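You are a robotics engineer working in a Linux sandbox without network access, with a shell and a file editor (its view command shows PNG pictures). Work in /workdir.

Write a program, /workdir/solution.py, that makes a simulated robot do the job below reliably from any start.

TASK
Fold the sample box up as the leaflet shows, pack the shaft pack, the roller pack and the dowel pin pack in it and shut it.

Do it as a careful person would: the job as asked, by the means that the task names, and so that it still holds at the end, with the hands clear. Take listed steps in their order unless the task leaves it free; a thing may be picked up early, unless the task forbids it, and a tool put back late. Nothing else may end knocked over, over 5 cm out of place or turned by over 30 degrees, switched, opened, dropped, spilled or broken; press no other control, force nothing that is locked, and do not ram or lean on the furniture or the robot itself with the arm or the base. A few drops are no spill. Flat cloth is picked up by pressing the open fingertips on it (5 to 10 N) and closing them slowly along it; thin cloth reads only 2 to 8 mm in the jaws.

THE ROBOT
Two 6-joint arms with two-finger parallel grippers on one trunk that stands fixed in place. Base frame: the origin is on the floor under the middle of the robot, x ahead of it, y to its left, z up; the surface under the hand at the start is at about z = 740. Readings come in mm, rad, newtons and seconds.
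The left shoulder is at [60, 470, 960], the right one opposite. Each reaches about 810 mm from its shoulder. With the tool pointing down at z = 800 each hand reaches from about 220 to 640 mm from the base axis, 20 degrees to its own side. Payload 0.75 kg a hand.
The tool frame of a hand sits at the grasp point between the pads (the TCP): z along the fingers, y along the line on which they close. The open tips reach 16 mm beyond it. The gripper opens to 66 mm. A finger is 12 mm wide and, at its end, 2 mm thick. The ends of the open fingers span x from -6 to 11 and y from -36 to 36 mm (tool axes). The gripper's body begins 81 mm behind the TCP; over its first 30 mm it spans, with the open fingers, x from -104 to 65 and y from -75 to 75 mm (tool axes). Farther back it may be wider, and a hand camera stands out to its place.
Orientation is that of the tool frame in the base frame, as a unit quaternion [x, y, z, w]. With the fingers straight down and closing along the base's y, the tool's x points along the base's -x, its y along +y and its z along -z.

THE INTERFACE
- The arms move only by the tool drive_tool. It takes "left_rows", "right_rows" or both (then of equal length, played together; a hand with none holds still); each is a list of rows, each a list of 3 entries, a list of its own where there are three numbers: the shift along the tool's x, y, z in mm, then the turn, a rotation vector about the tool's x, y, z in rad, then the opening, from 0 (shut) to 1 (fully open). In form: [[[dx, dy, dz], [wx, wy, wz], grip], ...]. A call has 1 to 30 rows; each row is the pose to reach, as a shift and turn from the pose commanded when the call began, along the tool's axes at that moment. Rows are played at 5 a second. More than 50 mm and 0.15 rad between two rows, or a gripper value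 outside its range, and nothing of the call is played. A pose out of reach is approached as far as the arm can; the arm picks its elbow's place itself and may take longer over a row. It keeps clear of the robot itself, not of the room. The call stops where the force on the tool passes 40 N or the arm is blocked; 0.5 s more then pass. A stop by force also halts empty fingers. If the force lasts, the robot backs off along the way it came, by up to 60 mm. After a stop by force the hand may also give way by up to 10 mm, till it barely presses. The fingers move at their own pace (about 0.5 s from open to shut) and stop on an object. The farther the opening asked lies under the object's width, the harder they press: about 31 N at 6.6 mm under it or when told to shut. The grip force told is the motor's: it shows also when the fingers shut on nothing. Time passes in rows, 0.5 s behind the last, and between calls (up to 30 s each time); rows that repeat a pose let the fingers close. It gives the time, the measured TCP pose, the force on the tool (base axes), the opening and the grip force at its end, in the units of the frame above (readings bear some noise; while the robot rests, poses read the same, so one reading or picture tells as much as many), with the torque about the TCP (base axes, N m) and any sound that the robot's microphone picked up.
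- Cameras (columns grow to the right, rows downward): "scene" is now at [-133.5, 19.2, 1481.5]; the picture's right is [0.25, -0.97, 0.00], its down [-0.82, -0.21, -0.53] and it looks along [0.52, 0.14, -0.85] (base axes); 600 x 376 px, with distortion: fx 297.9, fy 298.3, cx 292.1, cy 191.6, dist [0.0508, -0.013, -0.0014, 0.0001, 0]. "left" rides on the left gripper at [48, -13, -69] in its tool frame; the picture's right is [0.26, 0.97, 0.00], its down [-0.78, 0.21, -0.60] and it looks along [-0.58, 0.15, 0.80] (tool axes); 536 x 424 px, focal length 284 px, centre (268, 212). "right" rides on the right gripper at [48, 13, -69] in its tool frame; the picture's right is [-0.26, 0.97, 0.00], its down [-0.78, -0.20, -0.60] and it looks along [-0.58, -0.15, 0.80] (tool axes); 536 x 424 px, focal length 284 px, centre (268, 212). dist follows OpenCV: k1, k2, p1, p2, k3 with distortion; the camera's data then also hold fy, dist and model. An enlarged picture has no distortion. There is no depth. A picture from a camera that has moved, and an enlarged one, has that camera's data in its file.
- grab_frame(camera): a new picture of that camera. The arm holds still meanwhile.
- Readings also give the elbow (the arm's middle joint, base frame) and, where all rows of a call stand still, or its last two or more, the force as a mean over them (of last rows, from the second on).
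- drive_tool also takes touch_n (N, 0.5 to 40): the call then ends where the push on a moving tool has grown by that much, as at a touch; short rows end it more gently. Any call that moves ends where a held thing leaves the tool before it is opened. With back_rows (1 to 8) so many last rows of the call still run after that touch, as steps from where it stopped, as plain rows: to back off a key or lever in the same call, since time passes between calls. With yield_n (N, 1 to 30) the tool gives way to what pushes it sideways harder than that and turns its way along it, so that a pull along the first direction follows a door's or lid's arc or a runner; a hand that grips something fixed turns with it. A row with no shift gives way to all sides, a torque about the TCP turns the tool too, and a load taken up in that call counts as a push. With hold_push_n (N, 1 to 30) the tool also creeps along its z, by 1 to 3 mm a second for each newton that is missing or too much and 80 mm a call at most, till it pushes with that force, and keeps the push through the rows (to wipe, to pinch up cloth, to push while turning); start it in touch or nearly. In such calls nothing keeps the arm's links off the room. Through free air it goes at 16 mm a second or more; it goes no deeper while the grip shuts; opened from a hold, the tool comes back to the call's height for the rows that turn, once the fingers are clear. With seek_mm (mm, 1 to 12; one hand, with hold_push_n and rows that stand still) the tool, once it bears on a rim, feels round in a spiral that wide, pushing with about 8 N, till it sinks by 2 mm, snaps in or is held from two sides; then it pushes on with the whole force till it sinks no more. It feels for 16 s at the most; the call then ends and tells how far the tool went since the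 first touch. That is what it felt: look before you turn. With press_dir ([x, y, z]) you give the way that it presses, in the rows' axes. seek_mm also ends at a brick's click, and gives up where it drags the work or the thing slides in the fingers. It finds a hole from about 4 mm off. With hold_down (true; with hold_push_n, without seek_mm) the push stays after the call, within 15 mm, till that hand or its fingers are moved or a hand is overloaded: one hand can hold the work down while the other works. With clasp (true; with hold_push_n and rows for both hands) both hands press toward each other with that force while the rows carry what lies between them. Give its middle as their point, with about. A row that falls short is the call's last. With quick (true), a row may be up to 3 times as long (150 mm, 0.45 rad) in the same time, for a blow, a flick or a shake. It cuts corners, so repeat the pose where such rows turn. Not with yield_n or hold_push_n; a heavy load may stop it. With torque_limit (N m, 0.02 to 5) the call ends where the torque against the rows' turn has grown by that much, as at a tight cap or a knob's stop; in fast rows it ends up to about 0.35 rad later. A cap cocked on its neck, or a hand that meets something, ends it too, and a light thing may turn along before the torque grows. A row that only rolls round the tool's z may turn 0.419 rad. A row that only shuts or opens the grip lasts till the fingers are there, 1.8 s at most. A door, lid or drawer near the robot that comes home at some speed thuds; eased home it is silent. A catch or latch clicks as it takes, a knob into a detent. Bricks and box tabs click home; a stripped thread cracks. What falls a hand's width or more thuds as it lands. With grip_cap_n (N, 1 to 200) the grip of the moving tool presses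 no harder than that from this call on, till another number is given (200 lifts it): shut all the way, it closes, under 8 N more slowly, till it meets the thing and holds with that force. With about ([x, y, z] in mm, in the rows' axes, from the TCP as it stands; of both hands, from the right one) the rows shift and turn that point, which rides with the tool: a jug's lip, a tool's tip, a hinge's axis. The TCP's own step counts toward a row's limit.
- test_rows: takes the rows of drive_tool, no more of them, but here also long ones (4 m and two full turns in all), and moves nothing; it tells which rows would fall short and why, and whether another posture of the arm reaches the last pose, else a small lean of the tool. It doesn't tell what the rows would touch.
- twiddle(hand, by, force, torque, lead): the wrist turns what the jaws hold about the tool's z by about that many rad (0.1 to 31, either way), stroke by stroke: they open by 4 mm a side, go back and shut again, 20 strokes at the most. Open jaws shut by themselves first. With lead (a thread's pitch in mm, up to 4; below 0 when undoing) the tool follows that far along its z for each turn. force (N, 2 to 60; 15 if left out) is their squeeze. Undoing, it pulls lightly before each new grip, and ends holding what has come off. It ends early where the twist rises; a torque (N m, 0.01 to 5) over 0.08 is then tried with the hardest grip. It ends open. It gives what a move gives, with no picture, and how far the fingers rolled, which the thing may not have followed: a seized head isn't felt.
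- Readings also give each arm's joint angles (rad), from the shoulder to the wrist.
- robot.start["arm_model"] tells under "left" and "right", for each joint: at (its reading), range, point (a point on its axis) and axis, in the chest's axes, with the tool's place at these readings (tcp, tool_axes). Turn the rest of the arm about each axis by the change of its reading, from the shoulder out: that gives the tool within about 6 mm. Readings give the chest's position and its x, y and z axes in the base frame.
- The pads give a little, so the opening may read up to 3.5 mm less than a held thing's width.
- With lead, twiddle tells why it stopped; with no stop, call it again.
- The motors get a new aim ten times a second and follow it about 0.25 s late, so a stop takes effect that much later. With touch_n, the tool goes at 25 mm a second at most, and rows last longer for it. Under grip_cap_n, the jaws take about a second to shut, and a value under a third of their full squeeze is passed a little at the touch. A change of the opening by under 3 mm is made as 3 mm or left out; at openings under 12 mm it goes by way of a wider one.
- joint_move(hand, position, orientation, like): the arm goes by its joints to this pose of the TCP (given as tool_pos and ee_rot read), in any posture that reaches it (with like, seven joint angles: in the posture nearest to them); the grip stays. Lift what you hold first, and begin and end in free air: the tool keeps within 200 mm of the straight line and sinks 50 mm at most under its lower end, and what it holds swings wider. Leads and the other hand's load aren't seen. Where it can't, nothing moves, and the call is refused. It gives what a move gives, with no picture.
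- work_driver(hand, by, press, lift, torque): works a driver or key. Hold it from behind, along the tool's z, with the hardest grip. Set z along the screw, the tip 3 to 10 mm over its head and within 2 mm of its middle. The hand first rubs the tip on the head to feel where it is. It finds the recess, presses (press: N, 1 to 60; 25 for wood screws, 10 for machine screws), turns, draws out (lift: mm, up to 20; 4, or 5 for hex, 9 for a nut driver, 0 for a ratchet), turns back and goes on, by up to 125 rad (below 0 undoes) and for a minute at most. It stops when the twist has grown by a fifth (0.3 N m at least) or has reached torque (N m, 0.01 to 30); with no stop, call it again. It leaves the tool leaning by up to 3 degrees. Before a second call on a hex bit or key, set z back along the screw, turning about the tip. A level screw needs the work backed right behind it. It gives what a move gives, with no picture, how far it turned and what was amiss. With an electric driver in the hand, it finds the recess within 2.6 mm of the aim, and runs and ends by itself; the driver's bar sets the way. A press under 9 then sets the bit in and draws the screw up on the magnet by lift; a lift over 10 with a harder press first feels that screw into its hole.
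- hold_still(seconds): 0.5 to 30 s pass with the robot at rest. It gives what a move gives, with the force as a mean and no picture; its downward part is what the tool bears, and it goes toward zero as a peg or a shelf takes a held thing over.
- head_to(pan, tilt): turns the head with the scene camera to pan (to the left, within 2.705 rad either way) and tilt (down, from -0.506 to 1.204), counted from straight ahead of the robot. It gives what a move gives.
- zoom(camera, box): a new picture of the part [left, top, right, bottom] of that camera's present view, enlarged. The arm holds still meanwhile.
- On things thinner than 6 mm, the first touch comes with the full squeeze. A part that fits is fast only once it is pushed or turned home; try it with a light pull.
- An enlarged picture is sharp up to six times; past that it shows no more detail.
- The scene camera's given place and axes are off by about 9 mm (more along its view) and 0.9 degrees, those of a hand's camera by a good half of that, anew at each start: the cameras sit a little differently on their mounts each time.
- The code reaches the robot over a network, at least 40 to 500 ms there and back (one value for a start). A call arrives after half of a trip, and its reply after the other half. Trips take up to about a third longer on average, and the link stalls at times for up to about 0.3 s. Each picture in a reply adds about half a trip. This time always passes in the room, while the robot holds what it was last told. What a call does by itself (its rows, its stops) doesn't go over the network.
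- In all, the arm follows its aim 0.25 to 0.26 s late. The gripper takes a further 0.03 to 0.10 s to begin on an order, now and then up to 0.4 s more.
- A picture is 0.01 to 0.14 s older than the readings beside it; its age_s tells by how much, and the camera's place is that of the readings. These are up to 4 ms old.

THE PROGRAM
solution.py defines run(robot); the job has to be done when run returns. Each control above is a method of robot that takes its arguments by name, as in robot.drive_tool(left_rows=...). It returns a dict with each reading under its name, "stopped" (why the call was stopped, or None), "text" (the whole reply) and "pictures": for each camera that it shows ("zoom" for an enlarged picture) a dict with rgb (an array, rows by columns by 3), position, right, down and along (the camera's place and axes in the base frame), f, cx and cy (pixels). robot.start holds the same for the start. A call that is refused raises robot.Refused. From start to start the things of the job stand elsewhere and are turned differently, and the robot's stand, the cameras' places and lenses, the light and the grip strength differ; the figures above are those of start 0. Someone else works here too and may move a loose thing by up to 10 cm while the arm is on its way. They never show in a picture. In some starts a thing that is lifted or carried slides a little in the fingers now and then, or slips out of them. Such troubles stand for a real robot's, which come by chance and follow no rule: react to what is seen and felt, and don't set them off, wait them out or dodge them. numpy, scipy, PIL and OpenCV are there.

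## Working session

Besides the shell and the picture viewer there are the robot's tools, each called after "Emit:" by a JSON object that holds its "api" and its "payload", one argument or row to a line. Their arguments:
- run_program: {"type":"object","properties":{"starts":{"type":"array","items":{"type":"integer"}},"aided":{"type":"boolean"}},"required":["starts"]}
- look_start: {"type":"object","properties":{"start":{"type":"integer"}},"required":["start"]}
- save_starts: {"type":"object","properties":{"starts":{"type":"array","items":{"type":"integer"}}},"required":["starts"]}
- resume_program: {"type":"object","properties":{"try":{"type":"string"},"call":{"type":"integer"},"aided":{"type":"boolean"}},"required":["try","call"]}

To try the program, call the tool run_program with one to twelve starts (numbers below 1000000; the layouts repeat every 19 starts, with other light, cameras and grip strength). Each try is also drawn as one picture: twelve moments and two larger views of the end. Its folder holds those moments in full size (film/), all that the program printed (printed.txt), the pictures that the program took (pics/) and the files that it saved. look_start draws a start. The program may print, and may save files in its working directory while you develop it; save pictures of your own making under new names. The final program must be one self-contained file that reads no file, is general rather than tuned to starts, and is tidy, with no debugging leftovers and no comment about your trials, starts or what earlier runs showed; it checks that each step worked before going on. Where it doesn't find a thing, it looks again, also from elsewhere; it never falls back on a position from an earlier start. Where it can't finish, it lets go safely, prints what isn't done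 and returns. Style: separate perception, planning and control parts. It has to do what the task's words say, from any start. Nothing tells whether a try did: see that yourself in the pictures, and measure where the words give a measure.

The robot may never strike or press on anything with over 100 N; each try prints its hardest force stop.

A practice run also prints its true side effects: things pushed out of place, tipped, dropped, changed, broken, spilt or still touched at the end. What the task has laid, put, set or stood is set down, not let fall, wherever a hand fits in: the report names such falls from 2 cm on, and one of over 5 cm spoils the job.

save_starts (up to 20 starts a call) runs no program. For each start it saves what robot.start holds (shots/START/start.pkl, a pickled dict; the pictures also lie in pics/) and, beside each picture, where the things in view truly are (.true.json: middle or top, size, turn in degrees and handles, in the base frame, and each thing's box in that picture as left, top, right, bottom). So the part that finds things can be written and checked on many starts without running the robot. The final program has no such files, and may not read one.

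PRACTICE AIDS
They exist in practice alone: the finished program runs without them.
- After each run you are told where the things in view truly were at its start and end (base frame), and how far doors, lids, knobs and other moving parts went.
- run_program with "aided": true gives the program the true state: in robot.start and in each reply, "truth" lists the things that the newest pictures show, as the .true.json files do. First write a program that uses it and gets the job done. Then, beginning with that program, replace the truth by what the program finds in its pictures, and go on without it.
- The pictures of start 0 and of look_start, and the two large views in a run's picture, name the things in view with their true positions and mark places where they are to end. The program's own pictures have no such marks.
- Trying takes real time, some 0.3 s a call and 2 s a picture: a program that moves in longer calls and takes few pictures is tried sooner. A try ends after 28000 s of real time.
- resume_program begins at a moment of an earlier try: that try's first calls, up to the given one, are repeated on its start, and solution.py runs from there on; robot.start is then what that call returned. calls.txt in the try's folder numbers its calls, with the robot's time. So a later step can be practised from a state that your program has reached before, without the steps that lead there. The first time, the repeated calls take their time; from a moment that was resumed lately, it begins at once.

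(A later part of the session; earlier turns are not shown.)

```bash
cd /workdir && cat src/vision.py src/eyes.py
```

```text
class Camera:
    """A picture with its lens and its pose (camera frame: x right, y down, z along the view)."""

    def __init__(self, picture):
        self.rgb = picture["rgb"]
        axes = np.column_stack([picture["right"], picture["down"], picture["along"]])
        self.T = pose(Rotation.from_matrix(axes).as_matrix(), picture["position"])
        self.f = np.array([picture["f"], picture.get("fy", picture["f"])])
        self.c = np.array([picture["cx"], picture["cy"]])
        self.dist = picture.get("dist")
        self.size = np.array(self.rgb.shape[1::-1])
        smooth = cv2.GaussianBlur(self.rgb.astype(np.float32), (0, 0), 0.7)
        self.brown = smooth[..., 0] - smooth[..., 2]
        self.blocked = np.zeros(self.rgb.shape[:2], np.uint8)

    def pixels(self, q):
        """Pixels of points given in the camera frame."""
        n = q[..., :2] / np.maximum(q[..., 2:], 1.0)
        if self.dist is not None:
            k1, k2, p1, p2, k3 = self.dist
            x, y = n[..., 0], n[..., 1]
            r2 = np.minimum(x * x + y * y, 2.5)
            g = 1 + k1 * r2 + k2 * r2 ** 2 + k3 * r2 ** 3
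            n = np.stack([x * g + 2 * p1 * x * y + p2 * (r2 + 2 * x * x), y * g + p1 * (r2 + 2 * y * y) + 2 * p2 * x * y], -1)
        return n * self.f + self.c - 0.5

    def project(self, points, T=None):
        return self.pixels(apply(inv(self.T if T is None else T), points))

    def block(self, q, grow):
        """Marks the outline of a convex body (corners in the camera frame) as hiding what lies behind it."""
        q = np.asarray(q, float)
        near = 8.0
        front, rear = q[q[:, 2] >= near], q[q[:, 2] < near]
        if not len(front):
            return
        cuts = [a + (b - a) * (a[2] - near) / (a[2] - b[2]) for a in front for b in rear]
        hull = cv2.convexHull(np.clip(self.pixels(np.vstack([front] + cuts)), -2e4, 2e4).astype(np.int32))
        cv2.fillConvexPoly(self.blocked, hull, 1)
        cv2.polylines(self.blocked, [hull], True, 1, 2 * int(grow) + 1)


def sample(image, px):
    px = np.asarray(px, np.float32)
    return cv2.remap(image, px[..., 0], px[..., 1], cv2.INTER_LINEAR, borderMode=cv2.BORDER_REPLICATE)


def finger_corners(side, opening):
    rings = ((16, -5, 7, 0, 2), (-39, -23, 25, 4, 27), (-56, -30, 31, 6, 30), (-81, -24, 24, 6, 30))
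    return np.array([(x, side * (opening / 2 + y), z) for z, x0, x1, y0, y1 in rings for x in (x0, x1) for y in (y0, y1)], float)


def cuboid(x0, x1, y0, y1, z0, z1):
    return np.array([(x, y, z) for x in (x0, x1) for y in (y0, y1) for z in (z0, z1)], float)


HAND_BODY = [cuboid(-22, 22, -80, 80, -111, -81), cuboid(-30, 30, -28, 28, -215, -111), cuboid(-108, -25, -24, 24, -152, -92),
             cuboid(30, 66, -28, 28, -95, -55)]


def delta(x):
    return pose(rot(x[3:6]), x[:3])


def edge_strength(brown, px, normal, reach, width):
    """How much the card's colour ends at each offset along the normals: rows of values from 0 to 1."""
    offsets = np.arange(-reach - width, reach + width + 0.01, 0.5)
    along = normal[:, ::-1] * [1, -1]
    spots = px[:, None] + offsets[None, :, None] * normal[:, None]
    profile = sum(sample(brown, spots + k * along[:, None]) for k in (-1.5, 0, 1.5)) / 3
    n = int(2 * width)
    total = np.cumsum(np.pad(profile, ((0, 0), (1, 0))), 1)
    means = (total[:, n:] - total[:, :-n]) / n
    inside, outside = means[:, :-n - 1], means[:, n + 1:]
    return offsets[n:-n], np.clip((inside - outside) / (np.abs(inside) + 14), 0, 1) * np.clip(inside / 18, 0, 1)


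def visible_rim(cam, T, frames):
    """The rim samples that the camera (at T in the box frame) sees: their indices and places on the flat blank."""
    F = np.array(list(frames.values()))[RIM_INDEX]
    eye = T[:3, 3]
    middle = np.einsum("nij,nj->ni", F[:, :3, :3], RIM_POINT + [0, 0, CARD / 2]) + F[:, :3, 3]
    view = eye - middle
    facing = (view * F[:, :3, 2]).sum(1) / np.linalg.norm(view, axis=1)
    flat = RIM_POINT + np.outer(facing > 0, [0, 0, CARD])
    points = np.einsum("nij,nj->ni", F[:, :3, :3], flat) + F[:, :3, 3]
    q = apply(inv(T), points)
    px = cam.pixels(q)
    ok = (np.abs(facing) > 0.12) & (q[:, 2] > 25) & (px > 3).all(1) & (px < cam.size - 4).all(1)
    index = np.flatnonzero(ok)
    index = index[cam.blocked[px[index, 1].astype(int), px[index, 0].astype(int)] == 0]
    index = index[~hidden_by_card(eye, points[index], RIM_PANEL[index], frames)]
    return index, flat[index]


def rim_pixels(cam, T, frames, index, flat):
    F = np.array(list(frames.values()))[RIM_INDEX[index]]
    return cam.project(np.einsum("nij,nj->ni", F[:, :3, :3], flat) + F[:, :3, 3], T)


def fit_rim(cam, state, root, scales=(5, 3, 2, 1.3, 1.0, 1.0)):
    """Fits y (prior: zero, covariance root @ root.T) so that the model's rim meets the card's edges in the picture.

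    state(y) gives the camera's pose in the box frame and the crease angles."""
    size = len(root)
    unit_steps = np.linalg.norm(root, axis=1) * 0.01
    z = np.zeros(size)
    for scale in (None,) + tuple(scales):
        y = root @ z
        T, angles = state(y)
        frames = fold(angles)
        index, flat = visible_rim(cam, T, frames)
        if len(index) < 8:
            return None
        px = rim_pixels(cam, T, frames, index, flat)
        along = rim_pixels(cam, T, frames, index, flat + RIM_ALONG[index]) - px
        out = rim_pixels(cam, T, frames, index, flat + RIM_OUT[index]) - px
        length = np.linalg.norm(along, axis=1, keepdims=True) + 1e-9
        normal = along[:, ::-1] * [1, -1] / length
        normal *= np.sign((normal * out).sum(1, keepdims=True))
        share = np.minimum(length[:, 0] * 1.25, 1.0)
        columns = []
        for k, h in enumerate(unit_steps):
            moved, bent = state(y + np.eye(size)[k] * h)
            nudged = rim_pixels(cam, moved, frames if bent == angles else fold(bent), index, flat)
            columns.append(((nudged - px) * normal).sum(1) / h)
        J = np.column_stack(columns) @ root
        if scale is None:
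            reach = int(np.clip(2.5 * np.percentile(np.linalg.norm(J, axis=1), 90), 12, 80))
            z = search_rim(J, share, *edge_strength(cam.brown, px, normal, reach, 2.5))
            continue
        offsets, strength = edge_strength(cam.brown, px, normal, math.ceil(3 * scale), 1.5 if scale < 3 else 2.5)
        step = np.zeros(size)
        for _ in range(5):
            p = strength ** 3 * np.exp(-0.5 * ((offsets - (J @ step)[:, None]) / scale) ** 2)
            mass = p.sum(1)
            target = (p * offsets).sum(1) / (mass + 1e-9)
            hit = share * mass / (mass + 0.02)
            H = J.T @ (J * hit[:, None]) / (2 * scale ** 2) + np.eye(size)
            step = np.linalg.solve(H, J.T @ (hit * target) / (2 * scale ** 2) - z)
        z = z + step
    owners = RIM_PANEL[index]
    return dict(y=root @ z, cov=root @ np.linalg.inv(H) @ root.T, surprise=float(z @ z), score=hit.sum() / share.sum(), count=hit.sum(),
                panels={n: (hit[owners == n].sum(), share[owners == n].sum()) for n in set(owners)})


def search_rim(J, share, offsets, strength):
    """Evolves random guesses (in units of the prior's spread) toward the best overall match."""
    size, rng = J.shape[1], np.random.default_rng(0)
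    guesses = np.vstack([np.zeros(size), rng.normal(size=(1500, size))])
    rows = np.arange(len(J))
    for blur in (12, 8, 5, 3, 2):
        kernel = np.exp(-0.5 * (np.arange(-4 * blur, 4 * blur + 1) / (2.0 * blur)) ** 2)
        wide = np.pad(strength, ((0, 0), (4 * blur, 4 * blur)))
        field = np.max([wide[:, k:k + len(offsets)] * w for k, w in list(enumerate(kernel))[::max(1, blur // 3)]], 0)
        field[:, [0, -1]] = 0
        columns = np.clip(np.round((guesses @ J.T - offsets[0]) * 2).astype(int), 0, len(offsets) - 1)
        merit = np.minimum(field, 0.5)[rows, columns] @ share - 0.25 * (guesses ** 2).sum(1)
        best = guesses[np.argsort(-merit)[:40]]
        width = np.linalg.cholesky(np.linalg.inv(J.T @ J / len(J) / (0.7 * blur) ** 2 * size / 2 + 4 * np.eye(size)))
        guesses = np.vstack([best, best[rng.integers(0, 40, 900) * rng.integers(0, 41, 900) // 40] + rng.normal(size=(900, size)) @ width.T])
    return best[0]


CREASES = [n for n in PANELS if n != "base" and not n.startswith("tab")]


class World:
    """One Kalman filter over the box's pose, its creases, the arms' joint offsets and the cameras' mounts."""

    BOX, SCENE = slice(0, 6), slice(6, 12)
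    ARM = {"left": slice(12, 25), "right": slice(25, 38)}
    FOLDS = slice(38, 38 + len(CREASES))

    def __init__(self):
        arm = [0.012, 0.012, 0.012, 0.035, 0.035, 0.045] + [4.0] * 3 + [0.007] * 3 + [0.004]
        spread = [300, 300, 0.1, 2e-4, 2e-4, 1.0] + [7, 7, 10, 0.012, 0.012, 0.012] + arm + arm + [0.05] * len(CREASES)
        self.x = np.zeros(len(spread))
        self.P = np.diag(np.square(spread))
        self.x[2] = TABLE

    def box(self, x=None):
        x = self.x if x is None else x
        return pose(rot(UP * x[5]) @ rot([x[3], x[4], 0]), x[:3])

    def yaw(self):
        return math.degrees(self.x[5])

    def angles(self, x=None):
        return dict(zip(CREASES, (self.x if x is None else x)[self.FOLDS].tolist()))

    def frame(self, panel):
        return self.box() @ fold(self.angles())[panel]

    def sigma(self, crease):
        k = self.FOLDS.start + CREASES.index(crease)
        return math.sqrt(self.P[k, k])

    def reset(self, k, value, spread):
        self.x[k] = value
        self.P[k, :] = self.P[:, k] = 0
        self.P[k, k] = spread ** 2

    def expect(self, **creases):
        """Sets what is believed of creases that were moved: name=(degrees, spread)."""
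        for name, (value, spread) in creases.items():
            self.reset(self.FOLDS.start + CREASES.index(name), value, spread)

    def place(self, T, mm, degrees):
        """Sets what is believed of the box's pose after it may have moved."""
        for k, value, spread in ((0, T[0, 3], mm), (1, T[1, 3], mm), (5, math.atan2(T[1, 0], T[0, 0]), math.radians(degrees))):
            self.reset(k, value, spread)

    def joint_error(self, hand, q, x=None):
        """What has to be added to the joint readings to get the true angles."""
        p = (self.x if x is None else x)[self.ARM[hand]]
        error = p[:6].copy()
        error[1] += p[12] * (0.75 * math.sin(q[1] + CRANK) + 0.35 * math.sin(q[1] + q[2]) - 0.85)
        return error

    def tool(self, hand, q, read, x=None):
        """True tool pose from the joint angles and the tool pose that were read."""
        return forward(hand, q + self.joint_error(hand, q, x))[0] @ inv(forward(hand, q)[0]) @ read

    def camera(self, cam, x=None):
        x = self.x if x is None else x
        if cam.hand is None:
            return cam.T @ delta(x[self.SCENE])
        return self.tool(cam.hand, cam.q, cam.T, x) @ delta(x[self.ARM[cam.hand]][6:12])

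    def see_box(self, cam, least=0.4):
        """Fits the box in a picture and takes the result in, if enough of the rim was found."""
        T0, angles = inv(self.box()) @ self.camera(cam), self.x[self.FOLDS].copy()
        free = np.flatnonzero(np.diag(self.P)[self.FOLDS] > 0.01)

        def observed(x):
            D = inv(T0) @ inv(self.box(x)) @ self.camera(cam, x)
            return np.r_[D[:3, 3], rotvec(D[:3, :3]), (x[self.FOLDS] - angles)[free]]

        def state(y):
            bent = angles.copy()
            bent[free] += y[6:]
            return T0 @ delta(y), dict(zip(CREASES, bent.tolist()))

        H = self.jacobian(observed)
        noise = [0.5] * 3 + [0.0015] * 3 if cam.hand else [0.3] * 3 + [0.0004] * 3
        S = H @ self.P @ H.T + np.diag(np.square(noise + [0.3] * len(free)))
        fit = fit_rim(cam, state, np.linalg.cholesky(S))
        if fit is None or fit["score"] < least or fit["count"] < 12:
            return None
        K = self.P @ H.T @ np.linalg.inv(S)
        self.x = self.x + K @ fit["y"]
        self.P = self.P - K @ (S - fit["cov"]) @ K.T
        self.P = (self.P + self.P.T) / 2
        return fit

    def jacobian(self, function):
        base = function(self.x)
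        return np.column_stack([(function(self.x + step) - base) / 1e-4 for step in np.eye(len(self.x)) * 1e-4])


class Eyes:
    """Takes pictures and hands them to the world's filter."""

    def __init__(self, robot, world, control):
        self.robot, self.world, self.control = robot, world, control

    def picture(self, name, box=None):
        reply = self.robot.zoom(camera=name, box=box) if box else self.robot.grab_frame(camera=name)
        return self.prepare(name, reply["pictures"]["zoom" if box else name])

    def prepare(self, name, picture):
        cam = Camera(picture)
        cam.hand = None if name == "scene" else name
        cam.q = None if name == "scene" else self.control.arms[name].q.copy()
        to_camera = inv(self.world.camera(cam))
        for hand, arm in self.control.arms.items():
            tool = to_camera @ self.control.tool(hand)
            grow = cam.f[0] * (0.035 if hand == name else 0.012)
            for side in (1, -1):
                cam.block(apply(tool, finger_corners(side, arm.width)), grow)
            if hand != name:
                for body in HAND_BODY:
                    cam.block(apply(tool, body), grow)
                elbow, wrist = forward(hand, arm.q)[1][2:4]
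                for a, b in ((SHOULDER[hand], elbow), (elbow, wrist)):
                    cam.block(apply(to_camera, np.vstack([p + cuboid(-32, 32, -32, 32, -32, 32) for p in (a, b)])), grow)
        if name == "scene":
            cam.block(apply(to_camera, cuboid(-60, 142, -600, 600, 890, 915)), 3)
        return cam

    def look(self, name, box=None, tag=''):
        cam = self.picture(name, box)
        W = self.world
        fit = W.see_box(cam)
        draw_fit(cam, inv(W.box()) @ W.camera(cam), W.angles(), f'fit{self.robot.n:03d}_{name}.png')
        print(f"  #{self.robot.n} {tag} {name}", 'NOFIT' if fit is None else f"s={fit['score']:.2f} n={fit['count']:.0f} z={fit['surprise']:.0f}", np.round(W.x[:2], 1), f'{W.yaw():.1f}',
              ' '.join(f"{k}={v:.0f}" + (f"~{W.sigma(k):.0f}" if W.sigma(k) > 1.5 else '') for k, v in W.angles().items() if abs(v) > 1), '| T', self.robot.tell())
        return fit

    def scene_zoom(self, centre, radius):
        c = self.scene
        x, y = c.project(np.asarray(centre, float))
        s = c.f[0] * radius / apply(inv(c.T), centre)[2]
        s = min(s, 280)
        x, y = np.clip(x, s, 600 - s), np.clip(y, s * 0.627, 376 - s * 0.627)
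        return [int(x - s), int(y - s * 0.627), int(x + s), int(y + s * 0.627)]
```

```bash
cd /workdir && cat src/plan.py src/job.py
```

```text
WORK = (388.0, 55.0, 5.0)


def view_pose(target, R, height):
    """Tool pose with these axes whose camera looks at the target from this height above it."""
    look = R @ np.array([-0.58, 0, 0.8])
    return tool_at(target - look * height / -look[2], R, (48, 0, -69))


def on_table(x, y, yaw):
    return pose(rot(UP * math.radians(yaw)), (x, y, TABLE))


def pressing(point, R):
    """Tool pose whose fingertips stand on a point with their lowest corners."""
    return tool_at(np.add(point, UP * (6 * abs(R[2, 0]) + abs(R[2, 1]))), R)


def raised(T, mm):
    return shift(0, 0, mm) @ T


def backed(T, mm):
    return T @ shift(0, 0, -mm)


def crease_frame(panel, along):
    """Frame on a crease of the flat blank, this far from its middle: x toward the free edge, z up."""
    p = PANELS[panel]
    out = np.cross(UP, p.axis)
    out = out * np.sign(out[:2] @ (p.outline.mean(0) - p.crease[:2]))
    return pose(np.column_stack([out, np.cross(UP, out), UP]), p.crease + np.abs(np.cross(UP, out)) * along)


def reach_of(panel):
    """Distance from a panel's crease to its free edge."""
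    return float(apply(inv(crease_frame(panel, 0)), np.pad(PANELS[panel].outline, ((0, 0), (0, 1))))[:, 0].max())


def spoke(degrees):
    """Direction of a panel folded by this angle, in its crease frame."""
    return np.array([math.cos(math.radians(degrees)), 0.0, math.sin(math.radians(degrees))])


class Fork:
    """The open hand astride a crease: the inner finger toward the base, the outer one toward the free edge."""

    def __init__(self, frame, R):
        self.frame, self.R = frame, frame[:3, :3].T @ R
        self.side = np.sign(self.R[0, 1])

    def finger(self, which, width=OPEN):
        """Tool point of the inner (-1) or the outer (1) fingertip."""
        return np.array([6 * np.sign(round(-self.R[2, 0], 2)), which * self.side * width / 2, TIP])

    def pose(self, which, point, tilt=0.0, width=OPEN):
        """Tool pose with that fingertip at a point of the crease frame, turned about the crease by tilt."""
        return self.frame @ tool_at(point, rot(-Y_AXIS * math.radians(tilt)) @ self.R, self.finger(which, width))

    def tilt(self, T):
        """How far the line from the inner to the outer fingertip rises (degrees)."""
        return math.degrees(math.asin(self.side * self.frame[:3, 2] @ T[:3, 1]))

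    def direction(self, vector):
        return self.frame[:3, :3] @ vector


def under(length, angle):
    """The point of a panel's outer face at this distance from its crease."""
    return length * spoke(angle) - CARD / 2 * spoke(angle + 90)


def lift_path(fork, length, anchor, first, last, press):
    """Turns the hand about the inner fingertip while the outer one, squeezing, carries the free edge up."""
    path, angles = [], np.arange(-5, 130, 0.25)
    spans = np.array([under(length, a) for a in angles]) - anchor * (1, 0, 1)
    for tilt in np.linspace(first, last, 6)[1:]:
        width = spans[np.argmin(np.abs(spans @ spoke(tilt + 90) + 2))] @ spoke(tilt)
        path.append(Step(fork.pose(-1, anchor + UP * 2 * spoke(tilt)[2], tilt, width), width - 8, -press * UP, fork.finger(-1, width)))
    return path


def push_point(length, angle, depth=12.0):
    """Where an upright fingertip has to be for a panel to lean on it at this angle."""
    if angle >= 90:
        return under(length - depth, angle)
    edge = under(length, angle)
    height = max(edge[2] - depth, 3.0)
    return np.array([edge[0] - 0.1 * (edge[2] - height), 0, height])


def push_over_path(fork, length, start, end, force):
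    """The outer finger follows the free edge round the crease, and a little inside it."""
    path = []
    for a in np.linspace(start, end, int((end - start) / 9) + 2):
        push = force * (spoke(a + 90) if a > 90 else -X_AXIS)
        path.append(Step(fork.pose(1, push_point(length, a)), force=fork.direction(push), at=fork.finger(1)))
    return path


EAR_TURN = ((43, 36, 66), (24, 45, 66), (2, 47, 66), (-16, 45, 66), (-32, 36, 66), (-43, 22, 66), (-48, 6, 66), (-48, -6, 66))
EAR_SWEEP = ((-8, 56, 30), (-22, 38, 36), (-32, 20, 46), (-38, 2, 52), (-39, -14, 52), (-37, -25, 48))


def ear_path(fork, way, hinge, finger, stations):
    """One fingertip goes round an ear's hinge by stations (outward, beyond the hinge, opening)."""
    points = [hinge + (x, way * (78.5 + y), 0) for x, y, _ in stations]
    pushes = [np.zeros(3)] + [unit(b - a) for a, b in zip(points, points[1:])]
    return [Step(fork.pose(finger, p, 0, w), w, fork.direction(f), fork.finger(finger, w)) for p, f, (_, _, w) in zip(points, pushes, stations)]


def on_inner_wall(front, top, inner, distance):
    """A point on the inner wall's outer face for these three crease angles, in the front crease's frame."""
    return WALL * spoke(front) + 7 * spoke(front + top) + under(distance, front + top + inner)


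def pushing(fork, finger, stations, force):
    """A path through stations (point, tilt, opening) on which that fingertip pushes ahead."""
    points = [s[0] for s in stations]
    pushes = [np.zeros(3)] + [force * unit(b - a) for a, b in zip(points, points[1:])]
    return [Step(fork.pose(finger, p, t, w), w, fork.direction(f), fork.finger(finger, w)) for (p, t, w), f in zip(stations, pushes)]


def curl_path(fork):
    """The lower finger wedges under the inner wall's edge and takes the front wall part of the way up."""
    points = [np.array([118.0, 0, 0.5]), np.array([96.0, 0, 1.0])] + [under(85, a) for a in (12, 28, 42, 56, 64)]
    return pushing(fork, 1, [(p, -35, OPEN) for p in points], 0.8)


def knee_path(fork, front):
    """Folds the inner wall back onto the front wall. The shut fingers' overhanging face keeps the front wall down."""
    stations = []
    for angles, tilt in (((front, 0, 10), -8), ((front * 0.7, 6, 30), -4), ((front * 0.3, 10, 55), 0), ((0, 12, 85), 0), ((0, 12, 115), 0),
                         ((0, 12, 145), 0), ((0, 24, 157), 0)):
        face = max(sum(angles), 115 + tilt)
        stations.append((on_inner_wall(*angles, 50.5) - 16 * spoke(face) + 2 * spoke(face - 90), tilt, 3.0))
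    return pushing(fork, -1, [(stations[0][0] + 12 * X_AXIS, -8, 3.0)] + stations, 1.0)


def roll_path(fork):
    """The outer finger wedges the front wall up and holds it there while the inner one rolls the inner wall down."""
    stations = [(np.array([72.0, 0, 0.5]), -42, OPEN), (np.array([50.0, 0, 1.5]), -42, OPEN)]
    stations += [(under(r, a), tilt, OPEN) for a, r, tilt in ((22, 47, -44), (45, 48, -48), (65, 49, -48), (80, 47, -45), (88, 43, -42))]
    for top, inner, tilt in ((10, 85, -36), (25, 95, -27), (38, 102, -17), (52, 108, -8), (60, 110, -3)):
        point = on_inner_wall(89, top, inner, 39)
        width = (CARD / 2 - point[0]) / spoke(tilt)[0]
        stations.append((point + width * spoke(tilt), tilt, width))
    return pushing(fork, 1, stations, 0.8)


def back_path(fork):
    """The lower finger wedges under the flap and carries the lid up till the back wall stands."""
    points = [np.array([262.0, 0, 0.5]), np.array([236.0, 0, 1.0])] + [under(r, a) for r, a in ((218, 5), (203, 14), (195, 26))]
    points += [under(192, a) for a in np.linspace(38, 90, 5)]
    return pushing(fork, 1, [(p, -42, OPEN) for p in points], 0.5)


class Job:
    def __init__(self, robot):
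        self.robot, self.world, self.memo = robot, World(), {}
        self.control = Control(robot, self.world)
        self.eyes = Eyes(robot, self.world, self.control)

    def at(self, u, v, z):
        return apply(self.world.box(), (u, v, z))

    def axes(self, azimuth, tilt=0.0, roll=0.0):
        return aim(azimuth + self.world.yaw(), tilt, roll)

    def moved(self, mm, degrees):
        self.world.place(self.world.box(), mm, degrees)

    def press(self, force, width=OPEN, **places):
        """Sets the open fingertips of each hand on the card at its pose and presses."""
        C = self.control
        for hand, T in places.items():
            C.jump(hand, raised(T, 85))
        C.play({h: [Step(raised(T, 15), width)] for h, T in places.items()})
        C.play({h: [T, Step(force=-force * UP, at=(0, 0, TIP))] for h, T in places.items()}, step=6, hold=1)
        show(C, 'press', *places)

    def lift_off(self, *hands, mm=85):
        C = self.control
        C.play({h: [Step(force=np.zeros(3)), raised(C.goal(h), 10), raised(C.goal(h), mm)] for h in hands})

    def drag(self, goal, force, *hands):
        """Slides the box under the pressing hands to a new pose."""
        C, start = self.control, self.world.box()
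        grips = {h: inv(start) @ C.goal(h) for h in hands}
        felt = {h: apply(inv(start) @ C.tool(h), (0, 0, TIP)) for h in hands}
        paths = {}
        for h in hands:
            poses = [blend(start, goal, t) @ grips[h] for t in np.linspace(0, 1, 5)]
            paths[h] = [Step(b, force=force * (0.25 * unit(b[:3, 3] - a[:3, 3] + 1e-6) - UP)) for a, b in zip(poses, poses[1:])]
        C.play(paths, step=10, spin=0.04, hold=1)
        show(C, 'dragged', *hands)
        for h in hands:
            C.settle(h, within=3, tries=2, level=True)
        C.play({h: [Step(pose(C.goal(h)[:3, :3], np.append(C.tool(h)[:2, 3], C.goal(h)[2, 3])), force=-force * UP)] for h in hands})
        show(C, 'drag end', *hands)
        self.world.place(goal, 8, 3)

    def fork(self, panel, along, R):
        parent = self.world.frame(PANELS[panel].parent)
        return Fork(parent @ crease_frame(panel, along), R)

    def lift_edge(self, hand, panel, along, R, squeeze=7, press=22):
        """Prises a flat panel's edge off the table: one fingertip stands by the crease, the other squeezes the edge and rises."""
        C, fork, length = self.control, self.fork(panel, along, R), reach_of(panel)
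        anchor = np.array([max(length + 3.5 - OPEN, -15), 0, CARD / 2])

        def anchored():
            return np.append(apply(inv(fork.frame) @ C.tool(hand), fork.finger(-1, C.arms[hand].width))[:2], CARD / 2)

        T = fork.pose(-1, anchor, -1)
        C.jump(hand, raised(T, 70))
        C.go(hand, Step(raised(T, 12), OPEN))
        C.settle(hand, 1.0, level=True)
        C.go(hand, T, Step(force=-press * UP, at=fork.finger(-1)), step=5, hold=1)
        anchor = anchored()
        width = min(length - anchor[0], OPEN)
        C.go(hand, Step(fork.pose(-1, anchor, -1, width), width - 8), hold=3, grip_cap_n=squeeze)
        anchor = anchored()
        print('  lift', panel, anchor, C.arms[hand].width)
        C.go(hand, fork.pose(-1, anchor, -2.9, C.arms[hand].width))
        C.go(hand, *lift_path(fork, length, anchor, -2.9, 36, press), spin=0.14)
        print('  lifted', C.arms[hand].width)
        T = C.goal(hand)
        C.go(hand, Step(width=min(C.arms[hand].width + 4, OPEN), force=np.zeros(3)), raised(T, 3), Step(width=OPEN), backed(T, 25),
             raised(backed(T, 25), 40), grip_cap_n=200)
        self.moved(3, 2)
        self.world.expect(**{panel: (10, 9)})

    def push_over(self, hand, panel, along, R, peak, force=1.2):
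        """Bends a lifted panel far past upright, since the card springs about half the way back."""
        C, fork, length = self.control, self.fork(panel, along, R), reach_of(panel)
        start = self.world.angles()[panel]
        T = fork.pose(1, push_point(length, start) + 6 * X_AXIS)
        C.jump(hand, raised(T, 85))
        C.go(hand, Step(raised(T, 20), OPEN), T, step=20)
        C.settle(hand, 1.5)
        show(C, 'push start', hand)
        C.go(hand, *push_over_path(fork, length, start, peak, force), step=8, hold=1)
        C.settle(hand, 2.0, tries=2)
        show(C, 'pushed', hand); self.peek()
        if peak > 165:
            C.go(hand, Step(force=-6 * UP), hold=1)
            show(C, 'flattened', hand); self.peek()
        rest = 0.69 * peak - 19
        back = [Step(fork.pose(1, push_point(length, a)), force=np.zeros(3)) for a in np.linspace(peak, max(rest, 85), 5)[1:]]
        C.go(hand, *back, raised(back[-1].pose, 60), step=15)
        self.moved(2, 1)
        self.world.expect(**{panel: (rest, 4)})
        self.world.expect(**{ear: (-25, 10) for ear in CREASES if PANELS[ear].parent == panel})

    def fold_ear(self, hand, ear, width=16.5):
        """Sweeps an ear round, then pinches it against its side wall so that it stays folded."""
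        C, side = self.control, PANELS[ear].parent
        fork = self.fork(side, 0, self.axes(90 * SIDE[hand], 26))
        way = np.sign(fork.frame[:3, 1] @ self.world.box()[:3, 1]) * (1 if "B" in ear else -1)
        path = ear_path(fork, way, np.array([2.0, 0, 8]), 1, EAR_TURN)
        C.jump(hand, raised(path[0].pose, 95))
        C.go(hand, Step(raised(path[0].pose, 60), OPEN), path[0], step=25)
        C.go(hand, *path[1:], step=8)
        back = [Step(s.pose, force=np.zeros(3)) for s in path[-2:2:-1]]
        path = ear_path(fork, way, 51 * spoke(self.world.angles()[side]) - 20 * UP, -1, EAR_SWEEP)
        C.go(hand, *back, raised(back[-1].pose, 70), Step(raised(path[0].pose, 45), path[0].width), path[0], step=25)
        C.go(hand, *path[1:], step=8)
        C.settle(hand, 2.0, tries=2)
        anchor = np.append(4.0, apply(inv(fork.frame) @ path[-1].pose, (0, 0, TIP))[1:])
        pinch = [Step(fork.pose(1, anchor, 0, w), w, np.zeros(3)) for w in np.linspace(OPEN, width, 7)]
        C.go(hand, *pinch[3:], hold=1)
        show(C, 'pinched', hand); self.peek()
        C.go(hand, *pinch[::-1], raised(pinch[0].pose, 65), step=15)
        self.moved(2, 1)
        self.world.expect(**{ear: (86, 8), side: (self.world.angles()[side], 3)})

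    def curl_front(self, hand):
        C, fork = self.control, self.fork("front", 0, self.axes(0))
        path = curl_path(fork)
        C.jump(hand, raised(path[0].pose, 80))
        C.go(hand, Step(raised(path[0].pose, 15), OPEN), path[0], step=20)
        C.settle(hand, 1.0)
        C.go(hand, *path[1:], step=8); show(C, 'curl', hand); self.peek()
        C.go(hand, *[Step(s.pose, force=np.zeros(3)) for s in path[-2:-4:-1]], shift(fork.direction(65 * X_AXIS)) @ path[-3].pose, step=15)
        self.peek()

    def fold_knee(self, hand):
        C, fork = self.control, self.fork("front", 0, self.axes(0))
        path = knee_path(fork, 27)
        C.go(hand, Step(shift(fork.direction(15 * X_AXIS)) @ path[0].pose, path[0].width), path[0], step=20)
        for part in (path[1:3], path[3:5], path[5:]):
            C.go(hand, *part, step=8); show(C, 'knee', hand); self.peek()
        C.go(hand, Step(force=-7 * UP), hold=1); show(C, 'knee', hand); self.peek()
        C.go(hand, *[Step(s.pose, force=np.zeros(3)) for s in path[-2:-5:-1]], shift(fork.direction(50 * X_AXIS)) @ path[-4].pose, step=15)
        self.peek()

    def roll_front(self, hand):
        C, fork = self.control, self.fork("front", 25, self.axes(0))
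        path = roll_path(fork)
        C.go(hand, Step(shift(fork.direction((50, 0, 25))) @ path[0].pose, 3), Step(shift(fork.direction((50, 0, 25))) @ path[0].pose, OPEN), path[0])
        C.settle(hand, 1.0)
        for part in (path[1:7], path[7:]):
            C.go(hand, *part, step=8, spin=0.06); show(C, 'roll', hand); self.peek()
        C.go(hand, *[Step(fork.pose(1, (0.5, 0, z), 0, w), w, np.zeros(3)) for w, z in ((14, 20), (10, 17), (6, 14), (4, 12))], hold=2)
        show(C, 'squeezed', hand); self.peek()
        C.go(hand, Step(width=7.5), hold=2)
        show(C, 'eased', hand); self.peek()

    def seat_front(self, holder, presser):
        C = self.control
        self.lift_off(presser, mm=65)
        wall = apply(inv(self.world.box()) @ C.tool(holder), (0, 0, TIP))
        R = self.world.box()[:3, :3] @ rot(-Y_AXIS * math.radians(28)) @ aim(-90, 6)
        T, away = (pressing(self.at(-72, wall[1] + v, z), R) for v, z in ((1.5, 59), (90, 80)))
        show(C, 'free', holder); self.peek()
        C.go(presser, Step(away, 0), raised(T, 8))
        C.settle(presser, 1.0, level=True)
        C.go(presser, T, Step(raised(T, -3), force=-12 * UP), step=4, hold=1)
        show(C, 'press'); self.peek()
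        C.go(presser, Step(force=-24 * UP), hold=1)
        show(C, 'press'); self.peek()
        C.go(holder, Step(width=24), hold=1)
        show(C, 'opened'); self.peek()
        C.go(presser, Step(force=np.zeros(3)), raised(T, 10), away)
        self.peek()
        self.inspect(presser, 0, 40)
        C.go(holder, raised(C.goal(holder), 90))
        self.peek()

    def grip_box(self):
        """The right hand takes the box by its front wall."""
        C, T = self.control, tool_at(self.at(0, -78, 28), self.axes(0))
        C.jump("right", raised(T, 70))
        C.go("right", Step(raised(T, 40), 40), T, step=20)
        C.go("right", Step(width=5), hold=2)
        self.moved(2, 1)

    def carry_box(self, goal):
        """Slides the gripped box to a new pose."""
        C, start = self.control, self.world.box()
        grip, felt = inv(start) @ C.goal("right"), inv(start) @ C.tool("right")
        C.go("right", *[blend(start, goal, t) @ grip for t in np.linspace(0, 1, 5)[1:]], step=15, spin=0.06, hold=1)
        C.settle("right", 2.0, level=True)
        show(C, 'carried', "right")
        self.world.place(C.tool("right") @ inv(felt), 4, 2)

    def release_box(self):
        self.control.go("right", Step(width=40), Step(), raised(self.control.goal("right"), 75))

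    def raise_back(self, hand):
        C, fork = self.control, self.fork("back", 0, self.axes(0))
        path = back_path(fork)
        C.jump(hand, raised(path[0].pose, 80))
        C.go(hand, Step(raised(path[0].pose, 15), OPEN), path[0], step=20)
        C.settle(hand, 1.0)
        for part in (path[1:4], path[4:7], path[7:]):
            C.go(hand, *part, step=12); show(C, 'back', hand); self.peek()
        back = [Step(s.pose, force=np.zeros(3)) for s in path[-2:2:-1]]
        C.go(hand, *back, shift(fork.direction(75 * X_AXIS)) @ back[-1].pose, step=20)
        C.go(hand, raised(C.goal(hand), 130))
        self.peek()

    def inspect(self, hand, u, v, height=180, tilt=10):
        """Stands back toward the hand's own end of the box and looks at a place on it."""
        C = self.control
        low = TABLE + 105 - apply(C.goal(hand), (0, 0, TIP))[2]
        if low > 5:
            C.go(hand, raised(C.goal(hand), low), step=45)
        C.jump(hand, view_pose(self.at(u, v, 0), self.axes(90 * SIDE[hand], tilt), height))
        return self.eyes.look(hand)

    def peek(self):
        self.eyes.picture('scene'); print('   peek', self.robot.tell())
```

```bash
cd /workdir && cat exp.py src/dev.py mk dr lg geo.py exp_data.py; cat exp_head.py
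```

```text
def calib(J):
    W,C,E,robot=J.world,J.control,J.eyes,J.robot
    b=robot.truth['sample box']; W.place(pose(rot(UP*math.radians(b['yaw'])),b['centre']),5,1)
    C.jump('right',tool_at([330,-300,950],aim(30,0)))
    for az,tilt,roll,u,v in ((-30,0,0,40,0),(-30,-15,-70,40,100),(-60,25,90,0,0),(20,10,20,100,130),(-110,20,0,30,-60),(-30,-20,30,40,40)):
        T=view_pose(J.at(u,v,0),aim(az,tilt,roll),210)
        if margin('left',T)<0.05 or T[0,3]<260: print('skip',az,T[:3,3]);continue
        C.jump('left',T); E.look('left')
    C.jump('left',tool_at([330,330,950],aim(-30,0)))
    for az,tilt,roll,u,v in ((50,0,0,110,-90),(90,10,30,30,-100),(60,25,-90,90,-100),(110,20,0,30,0),(70,30,-30,110,30),(70,0,0,40,-60)):
        T=view_pose(J.at(u,v,0),aim(az,tilt,roll),200)
        if margin('right',T)<0.05 or T[0,3]<260: print('skip',az,T[:3,3]);continue
        C.jump('right',T); E.look('right')
    C.jump('right',tool_at([360,-250,950],aim(70,20)))
def drag(J):
    W,C,E=J.world,J.control,J.eyes
    goal=on_table(335,40,3)
    J.press(5,left=pressing(J.at(0,190,CARD),J.axes(-90)),right=pressing(J.at(0,-160,CARD),J.axes(90,30)))
    J.drag(goal,5,'left','right')
    J.lift_off('left','right',mm=100);E.look('left');E.look('right')
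    C.jump('left',view_pose(J.at(0,0,0),J.axes(-90,0),220));E.look('left')
def tries(J,hand,panel,view,*a,enough=13):
    for cap in (7,7,9,5):
        J.lift_edge(hand,panel,*a,squeeze=cap);J.inspect(hand,*view)
        if J.world.angles()[panel]>enough or 'DRY' in globals(): break
def inner(J):
    W,C,E=J.world,J.control,J.eyes
    C.jump('left',tool_at([330,330,900],aim(-60,0)))
    tries(J,'right','inner',(0,-120),0,J.axes(0),enough=6)
def holdR(J): J.press(18,right=pressing(J.at(0,-60,CARD),J.axes(90,40)));J.moved(2,0.5)
def side(J,p,s):
    W,C,E=J.world,J.control,J.eyes
    tries(J,'left',p,(90*s,20),35,J.axes(-90))
    holdR(J);E.look('left')
    J.push_over('left',p,55,J.axes(-90,18),142);J.inspect('left',90*s,20)
def sideR(J): side(J,'sideR',1)
def drag2(J):
    W,C,E=J.world,J.control,J.eyes
    J.press(5,left=pressing(J.at(0,190,CARD),J.axes(-90)))
    J.drag(on_table(415,40,0),5,'left','right')
    J.lift_off('left','right',mm=100);J.inspect('right',0,-120);J.inspect('left',0,20)
def sideL(J): side(J,'sideL',-1)
def more(J):
    for p,s in (('sideL',-1),('sideR',1)):
        J.push_over('left',p,55,J.axes(-90,18),156);J.inspect('left',90*s,20)
def earsB(J):
    for e,s in (('earBL',-1),('earBR',1)):
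        J.fold_ear('left',e);J.inspect('left',60*s,40)
def holdL(J):
    J.lift_off('right');J.inspect('right',0,-120)
    J.press(18,2,left=pressing(J.at(0,52,CARD),J.axes(-90,38)));J.moved(2,0.5);J.eyes.look('right')
def earsF(J):
    for e,s in (('earFL',-1),('earFR',1)):
        J.fold_ear('right',e);J.inspect('right',60*s,-90)
def need(J,name,least): assert 'DRY' in globals() or J.robot.truth[name]['now']>least
def curl(J): J.curl_front('right');need(J,'front wall',15)
def knee(J): J.fold_knee('right');need(J,'inner wall',25)
def roll(J): J.roll_front('right')
def seat(J): J.seat_front('right','left')
def carry(J):
    J.world.expect(front=(90,0.5),top=(79,1),inner=(100,1),earFL=(89,0.05),earFR=(89,0.05),sideL=(88,2),sideR=(88,2),earBR=(86,3),earBL=(88,3))
    J.grip_box();J.carry_box(on_table(400,-40,0))
    J.inspect('left',0,200)
def flap(J): tries(J,'left','flap',(0,260),0,J.axes(0))
def back(J):
    J.raise_back('left')
    J.world.expect(back=(30,12),lid=(0,4),flap=(20,8));J.inspect('left',0,200,260)
def holdB(J):
    C=J.control
    J.release_box()
    T=pressing(J.at(0,-77,57),J.axes(90,0))
    C.jump('right',raised(T,60));C.go('right',Step(raised(T,10),0));C.settle('right',1,level=True)
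    for f in (12,22,32):
        C.go('right',T,Step(force=-f*UP),step=4,hold=1);show(C,'top','right');J.peek()
    J.lift_off('right',mm=50)
    J.press(15,2,right=pressing(J.at(0,102,CARD),J.axes(90,39)));J.moved(2,0.5);J.world.expect(back=(0,0.05),lid=(0,0.05));J.eyes.look('left')
def wingL(J):
    tries(J,'left','wingL',(-90,150,180,0),235,J.axes(-90,6))
    J.push_over('left','wingL',230,J.axes(-90,12),172);J.inspect('left',-60,150,180,0)
def wingR(J):
    tries(J,'left','wingR',(90,150,180,0),235,J.axes(-90,6))
    J.push_over('left','wingR',230,J.axes(-90,12),172);J.inspect('left',60,150,180,0)
def flap2(J):
    J.push_over('left','flap',0,J.axes(0),122);J.inspect('left',0,200,180,0)
    J.lift_off('right');J.peek()
def run(robot): run_stages(robot,[calib,drag,inner,sideR,drag2,sideL,more,earsB,holdL,earsF,curl,knee,roll,seat,carry,flap,back,holdB,wingL,wingR,flap2])
import pickle, time, builtins, base64, zlib, traceback
_f=open('log.txt','w')
def print(*a,**k): builtins.print(*a,**k,file=_f,flush=True)
np.set_printoptions(suppress=True,linewidth=200,precision=2)
TN={'left side':'sideL','right side':'sideR','left front ear':'earFL','right front ear':'earFR','left back ear':'earBL','right back ear':'earBR','front wall':'front','wall top':'top','inner wall':'inner','back wall':'back','lid':'lid','lid flap':'flap','left lid wing':'wingL','right lid wing':'wingR'}
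class Spy:
    def __init__(s,robot): s.r=robot; s.n=0; s.start=robot.start; s.Refused=robot.Refused; s.truth={}; s.note(robot.start)
    def note(s,r):
        if r.get('truth') and r.get('pictures'):
            s.fresh={t['name'].replace('sample box ',''):t for t in r['truth']}; s.truth.update(s.fresh)
    def __getattr__(s,name):
        def f(**kw):
            try: r=getattr(s.r,name)(**kw)
            finally: s.n+=1
            s.note(r)
            ex=[(k,v) for k,v in r.items() if not k.startswith(('left_','right_','text','truth','chest','head','pictures','stopped','clock','left joints','right joints','stops so far','taken'))]
            if r.get('stopped'): ex.append(r['stopped'])
            if ex and name not in('zoom','test_rows'): print('   EXTRA',s.n,ex)
            return r
        return f
    def tell(s):
        t=getattr(s,'fresh',{}); b=t.get('sample box',{})
        return f"{b.get('centre')} {b.get('yaw')} {b.get('tilt')} "+' '.join(f"{TN.get(k,k)}={v['now']:.0f}" for k,v in t.items() if 'now' in v and abs(v['now'])>0.5)
def felt(C,h):
    a=C.arms[h]; qc=joints_near(h,a.command,a.q)
    tau=(qc+lag(a.q,a.way)-a.q)*STIFFNESS; w=1/np.array([0.12,1.5,1.0,0.4,0.4,0.1])
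    return np.linalg.lstsq(levers(h,a.q,a.step.at)*w[:,None],tau*w,rcond=None)[0]
def show(C,tag,*hands):
    for h in hands or HANDS:
        a=C.arms[h];T=C.tool(h);Bi=inv(C.world.box());R=Bi[:3,:3]
        w=np.degrees(rotvec(T[:3,:3]@C.goal(h)[:3,:3].T))
        print(f"#{C.robot.n} {tag} {h[0]} t={C.reply['clock']} tip={np.round(apply(Bi@T,[0,0,TIP]),1)} d={np.round(R@C.miss(h),1)} f={np.round(R@felt(C,h),1)} w={a.width} g={C.reply[h+'_grasp_force']}")
LAGS=[]
def _logged(fn,kind):
    def g(self,*a,**k):
        fn(self,*a,**k)
        for h in ([a[0]] if kind=='jump' else a[0]):
            m=self.arms[h]; LAGS.append((self.robot.n,kind,h,joints_near(h,m.command,m.q),m.q,m.way,m.wanted,m.step.force,m.force,m.trim,self.reply[h+'_ft_force'],self.reply[h+'_ft_torque']))
    return g
Control.jump=_logged(Control.jump,'jump'); Control.play=_logged(Control.play,'play')
def draw_fit(cam,T,angles,name=None,up=1):
    im=cv2.resize(cam.rgb,None,fx=up,fy=up,interpolation=cv2.INTER_CUBIC).copy()
    fr=fold(angles); idx,flat=visible_rim(cam,T,fr)
    for p in rim_pixels(cam,T,fr,idx,flat): cv2.circle(im,tuple(np.round((p+0.5)*up-0.5).astype(int).tolist()),1,(0,255,0),-1)
    cs,_=cv2.findContours(cv2.resize(cam.blocked,None,fx=up,fy=up),cv2.RETR_LIST,cv2.CHAIN_APPROX_SIMPLE); cv2.drawContours(im,cs,-1,(255,0,0),1)
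    if name: cv2.imwrite(name,im[:,:,::-1])
    return im
def tile(ims,name,cols=3,scale=1):
    h=max(i.shape[0] for i in ims);w=max(i.shape[1] for i in ims)
    ims=[np.pad(i,((0,h-i.shape[0]),(0,w-i.shape[1]),(0,0))) for i in ims]
    while len(ims)%cols: ims.append(0*ims[0])
    W=np.vstack([np.hstack(ims[i:i+cols]) for i in range(0,len(ims),cols)])
    cv2.imwrite(name,cv2.resize(W,None,fx=scale,fy=scale,interpolation=cv2.INTER_AREA)[:,:,::-1])
def _plain(o):
    if isinstance(o,Step): return ('Step',vars(o))
    return o
def checkpoint(J,name):
    C=J.control
    st=dict(n=C.robot.n,name=name,world=dict(vars(J.world)),arms={h:{k:_plain(v) for k,v in vars(a).items()} for h,a in C.arms.items()},memo=J.memo)
    pickle.dump(st,open(f'ck_{name}.pkl','wb')); pickle.dump(LAGS,open('lags.pkl','wb')); print(f'== checkpoint {name} call {C.robot.n} t={C.reply.get("clock")}')
def restore(J,blob):
    st=pickle.loads(zlib.decompress(base64.b64decode(blob))); C=J.control
    vars(J.world).update(st['world']); C.robot.n=st['n']; J.memo=st['memo']
    for h,d in st['arms'].items():
        d['step']=Step(**d['step'][1]); vars(C.arms[h]).update(d)
    return st['name']
def run_stages(robot,stages):
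    J=Job(Spy(robot)); done=restore(J,RESUME) if RESUME else None
    try:
        for f in stages:
            if done:
                if f.__name__==done: done=None
                continue
            f(J); checkpoint(J,f.__name__)
    except Exception:
        print(traceback.format_exc()); show(J.control,'fail'); pickle.dump(LAGS,open('lags.pkl','wb'))
def afresh(J):
    C,W=J.control,J.world
    C.take(J.robot.start)
    for h in HANDS: C.restart(h,round(C.arms[h].width))
    J.eyes.picture('scene'); t=J.robot.truth; b=t['sample box']
    W.place(pose(rot(UP*math.radians(b['yaw'])),b['centre']),4,1); W.expect(**{TN[k]:(v['now'],2) for k,v in t.items() if 'now' in v and k in TN})
#!/usr/bin/env python3
"""mk exp.py [run-number stage]: builds solution.py (with a checkpoint embedded for resume_program)"""
import sys,glob,base64,zlib,pickle,subprocess,os
os.chdir('/workdir')
blob=None
if len(sys.argv)>2:
    f=glob.glob(f'runs/{int(sys.argv[2]):03d}_*/ck_{sys.argv[3]}.pkl'); f=[x for x in f if len(sys.argv)<5 or f'start{sys.argv[4]}/' in x][0]
    raw=open(f,'rb').read(); blob=base64.b64encode(zlib.compress(raw)).decode(); print('resume',os.path.dirname(f),'call',pickle.loads(raw)['n'])
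parts=['base','model','vision','control','eyes','plan','job','dev']
src=''.join(open(f'src/{p}.py').read() for p in parts if os.path.exists(f'src/{p}.py'))+f'RESUME={blob!r}\n'+open(sys.argv[1]).read()
open('solution.py','w').write(src); compile(src,'solution.py','exec'); subprocess.run('date')
#!/bin/bash
cd /workdir; python3 dry.py "$@" | grep -v "^[a-z_0-9]*:[0-9]* go [a-z+]* {\('fing-[a-zA-Z]*': -\?[0-9],\? \?\)*}"
#!/bin/bash
# lg RUN [terse]: prints a run's log; terse drops the tray's creases
f=$(ls -d /workdir/runs/$(printf %03d $1)_*start${3}* | head -1)
if [ "$2" = t ]; then cut -c1-420 $f/log.txt | sed -E 's/(inner|ear[BF][LR]|side[LR]|front)=[-0-9~]+ ?//g'; else cut -c1-330 $f/log.txt; fi
"""static clearance helper: from geo import *"""
import numpy as np
from scipy.spatial import cKDTree
exec(''.join(open(f'/workdir/src/{p}.py').read() for p in ['base','model','vision','control','plan']))
np.set_printoptions(suppress=True,linewidth=200,precision=1)
def surf(c,n=7):
    t=np.linspace(0,1,n);a,b,d=np.meshgrid(t,t,t,indexing='ij');m=(a%1==0)|(b%1==0)|(d%1==0);a,b,d=a[m],b[m],d[m]
    c=c.reshape(2,2,2,3);return sum(c[i,j,k]*((a if i else 1-a)*(b if j else 1-b)*(d if k else 1-d))[:,None] for i in(0,1) for j in(0,1) for k in(0,1))
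BODY=np.vstack([surf(b,9) for b in HAND_BODY])
def fingers(w): return np.vstack([surf(finger_corners(s,w)[4*k:4*k+8],8) for s in(1,-1) for k in range(3)])
def links(h,q):
    p=forward(h,q)[1];t=np.linspace(0,1,15)[:,None]
    return np.vstack([p[1]+(p[2]-p[1])*t,p[2]+(p[3]-p[2])*t])
def clear(TL,wL,TR,wR):
    P={}
    for h,T,w in(('left',TL,wL),('right',TR,wR)):
        q=joints_for(h,T)
        if q is None: return None
        P[h]=(np.vstack([apply(T,BODY),apply(T,fingers(w))]),links(h,q))
    A,B=P['left'][0],P['right'][0]
    return round(cKDTree(A).query(B)[0].min()),round(min(cKDTree(P['left'][1]).query(B)[0].min(),cKDTree(P['right'][1]).query(A)[0].min())-45),round(100*margin('left',TL)),round(100*margin('right',TR))
def card_dist(box,angles,pts):
    out={};fr=fold(angles)
    for n,p in PANELS.items():
        q=apply(inv(box@fr[n]),pts);a=(q[:,:2]@p.normals.T-p.offsets).max(1);b=np.abs(q[:,2]-1.5)-1.5
        out[n]=np.where((a<0)&(b<0),np.maximum(a,b),np.hypot(np.maximum(a,0),np.maximum(b,0))).min()
    return out
def near(box,angles,T,w,lim=8):
    f=card_dist(box,angles,apply(T,fingers(w)));b=card_dist(box,angles,apply(T,BODY))
    r={k:round(v,1) for k,v in f.items() if v<lim};r.update({'B'+k:round(v) for k,v in b.items() if v<lim+6})
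    z=apply(T,BODY)[:,2].min()-TABLE
    if z<15:r['table']=round(z)
    return r
def run(robot):
    J=Job(Spy(robot));C=J.control;out=[]
    def keep(name,box=None):
        r=J.robot.zoom(camera=name,box=box) if box else J.robot.grab_frame(camera=name)
        out.append(dict(name=name,box=box,pic=r['pictures']['zoom' if box else name],q={h:C.arms[h].q.copy() for h in HANDS},read={h:C.arms[h].read.copy() for h in HANDS},w={h:C.arms[h].width for h in HANDS},truth=dict(J.robot.truth)))
    C.jump('left',tool_at([260,560,1000],aim(0,0)));C.jump('right',tool_at([260,-560,1000],aim(0,0)))
    J.robot.head_to(pan=0.0,tilt=1.0)
    keep('scene');keep('scene',[150,60,450,248]);keep('scene',[90,80,330,230]);keep('scene',[280,80,480,205])
    for p,az,tilt in (((330,-230,930),20,15),((400,-130,900),50,25),((300,-200,880),100,0),((330,-300,900),-30,10)):
        C.jump('right',tool_at(p,aim(az,tilt)));keep('right')
    for n in('shaft pack','roller pack','dowel pin pack'):
        t=J.robot.truth[n];c=np.array(t['centre']);d=c-SHOULDER['right'];az=math.degrees(math.atan2(d[1],d[0]));tilt=max(0,(math.hypot(*d[:2])-520)/4)
        T=backed(tool_at(c,aim(az,tilt)),110)
        if margin('right',T)>0.05 and T[0,3]>230: C.jump('right',T);keep('right')
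    pickle.dump(out,open('data.pkl','wb'))
def calib(J):
    W,C,E,robot=J.world,J.control,J.eyes,J.robot
    b=robot.truth['sample box']; W.place(pose(rot(UP*math.radians(b['yaw'])),b['centre']),5,1)
    C.jump('right',tool_at([330,-300,950],aim(30,0)))
    for az,tilt,roll,u,v in ((-30,0,0,40,0),(-30,-15,-70,40,100),(-60,25,90,0,0),(20,10,20,100,130),(-110,20,0,30,-60),(-30,-20,30,40,40)):
        T=view_pose(J.at(u,v,0),aim(az,tilt,roll),210)
        if margin('left',T)<0.05 or T[0,3]<260: print('skip',az,T[:3,3]);continue
        C.jump('left',T); E.look('left')
    C.jump('left',tool_at([330,330,950],aim(-30,0)))
    for az,tilt,roll,u,v in ((50,0,0,110,-90),(90,10,30,30,-100),(60,25,-90,90,-100),(110,20,0,30,0),(70,30,-30,110,30),(70,0,0,40,-60)):
        T=view_pose(J.at(u,v,0),aim(az,tilt,roll),200)
        if margin('right',T)<0.05 or T[0,3]<260: print('skip',az,T[:3,3]);continue
        C.jump('right',T); E.look('right')
    C.jump('right',tool_at([360,-250,950],aim(70,20)))
    for h in HANDS: print(W.x[W.ARM[h]],np.sqrt(np.diag(W.P))[W.ARM[h]])
def drag(J):
    W,C,E=J.world,J.control,J.eyes
    goal=on_table(*WORK)
    J.press(5,left=pressing(J.at(0,190,CARD),J.axes(-90)),right=pressing(J.at(0,-160,CARD),J.axes(90,30)))
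    J.drag(goal,5,'left','right')
    J.lift_off('left','right',mm=100);E.look('left');E.look('right')
    C.jump('left',view_pose(J.at(0,0,0),J.axes(-90,0),220));E.look('left')
```

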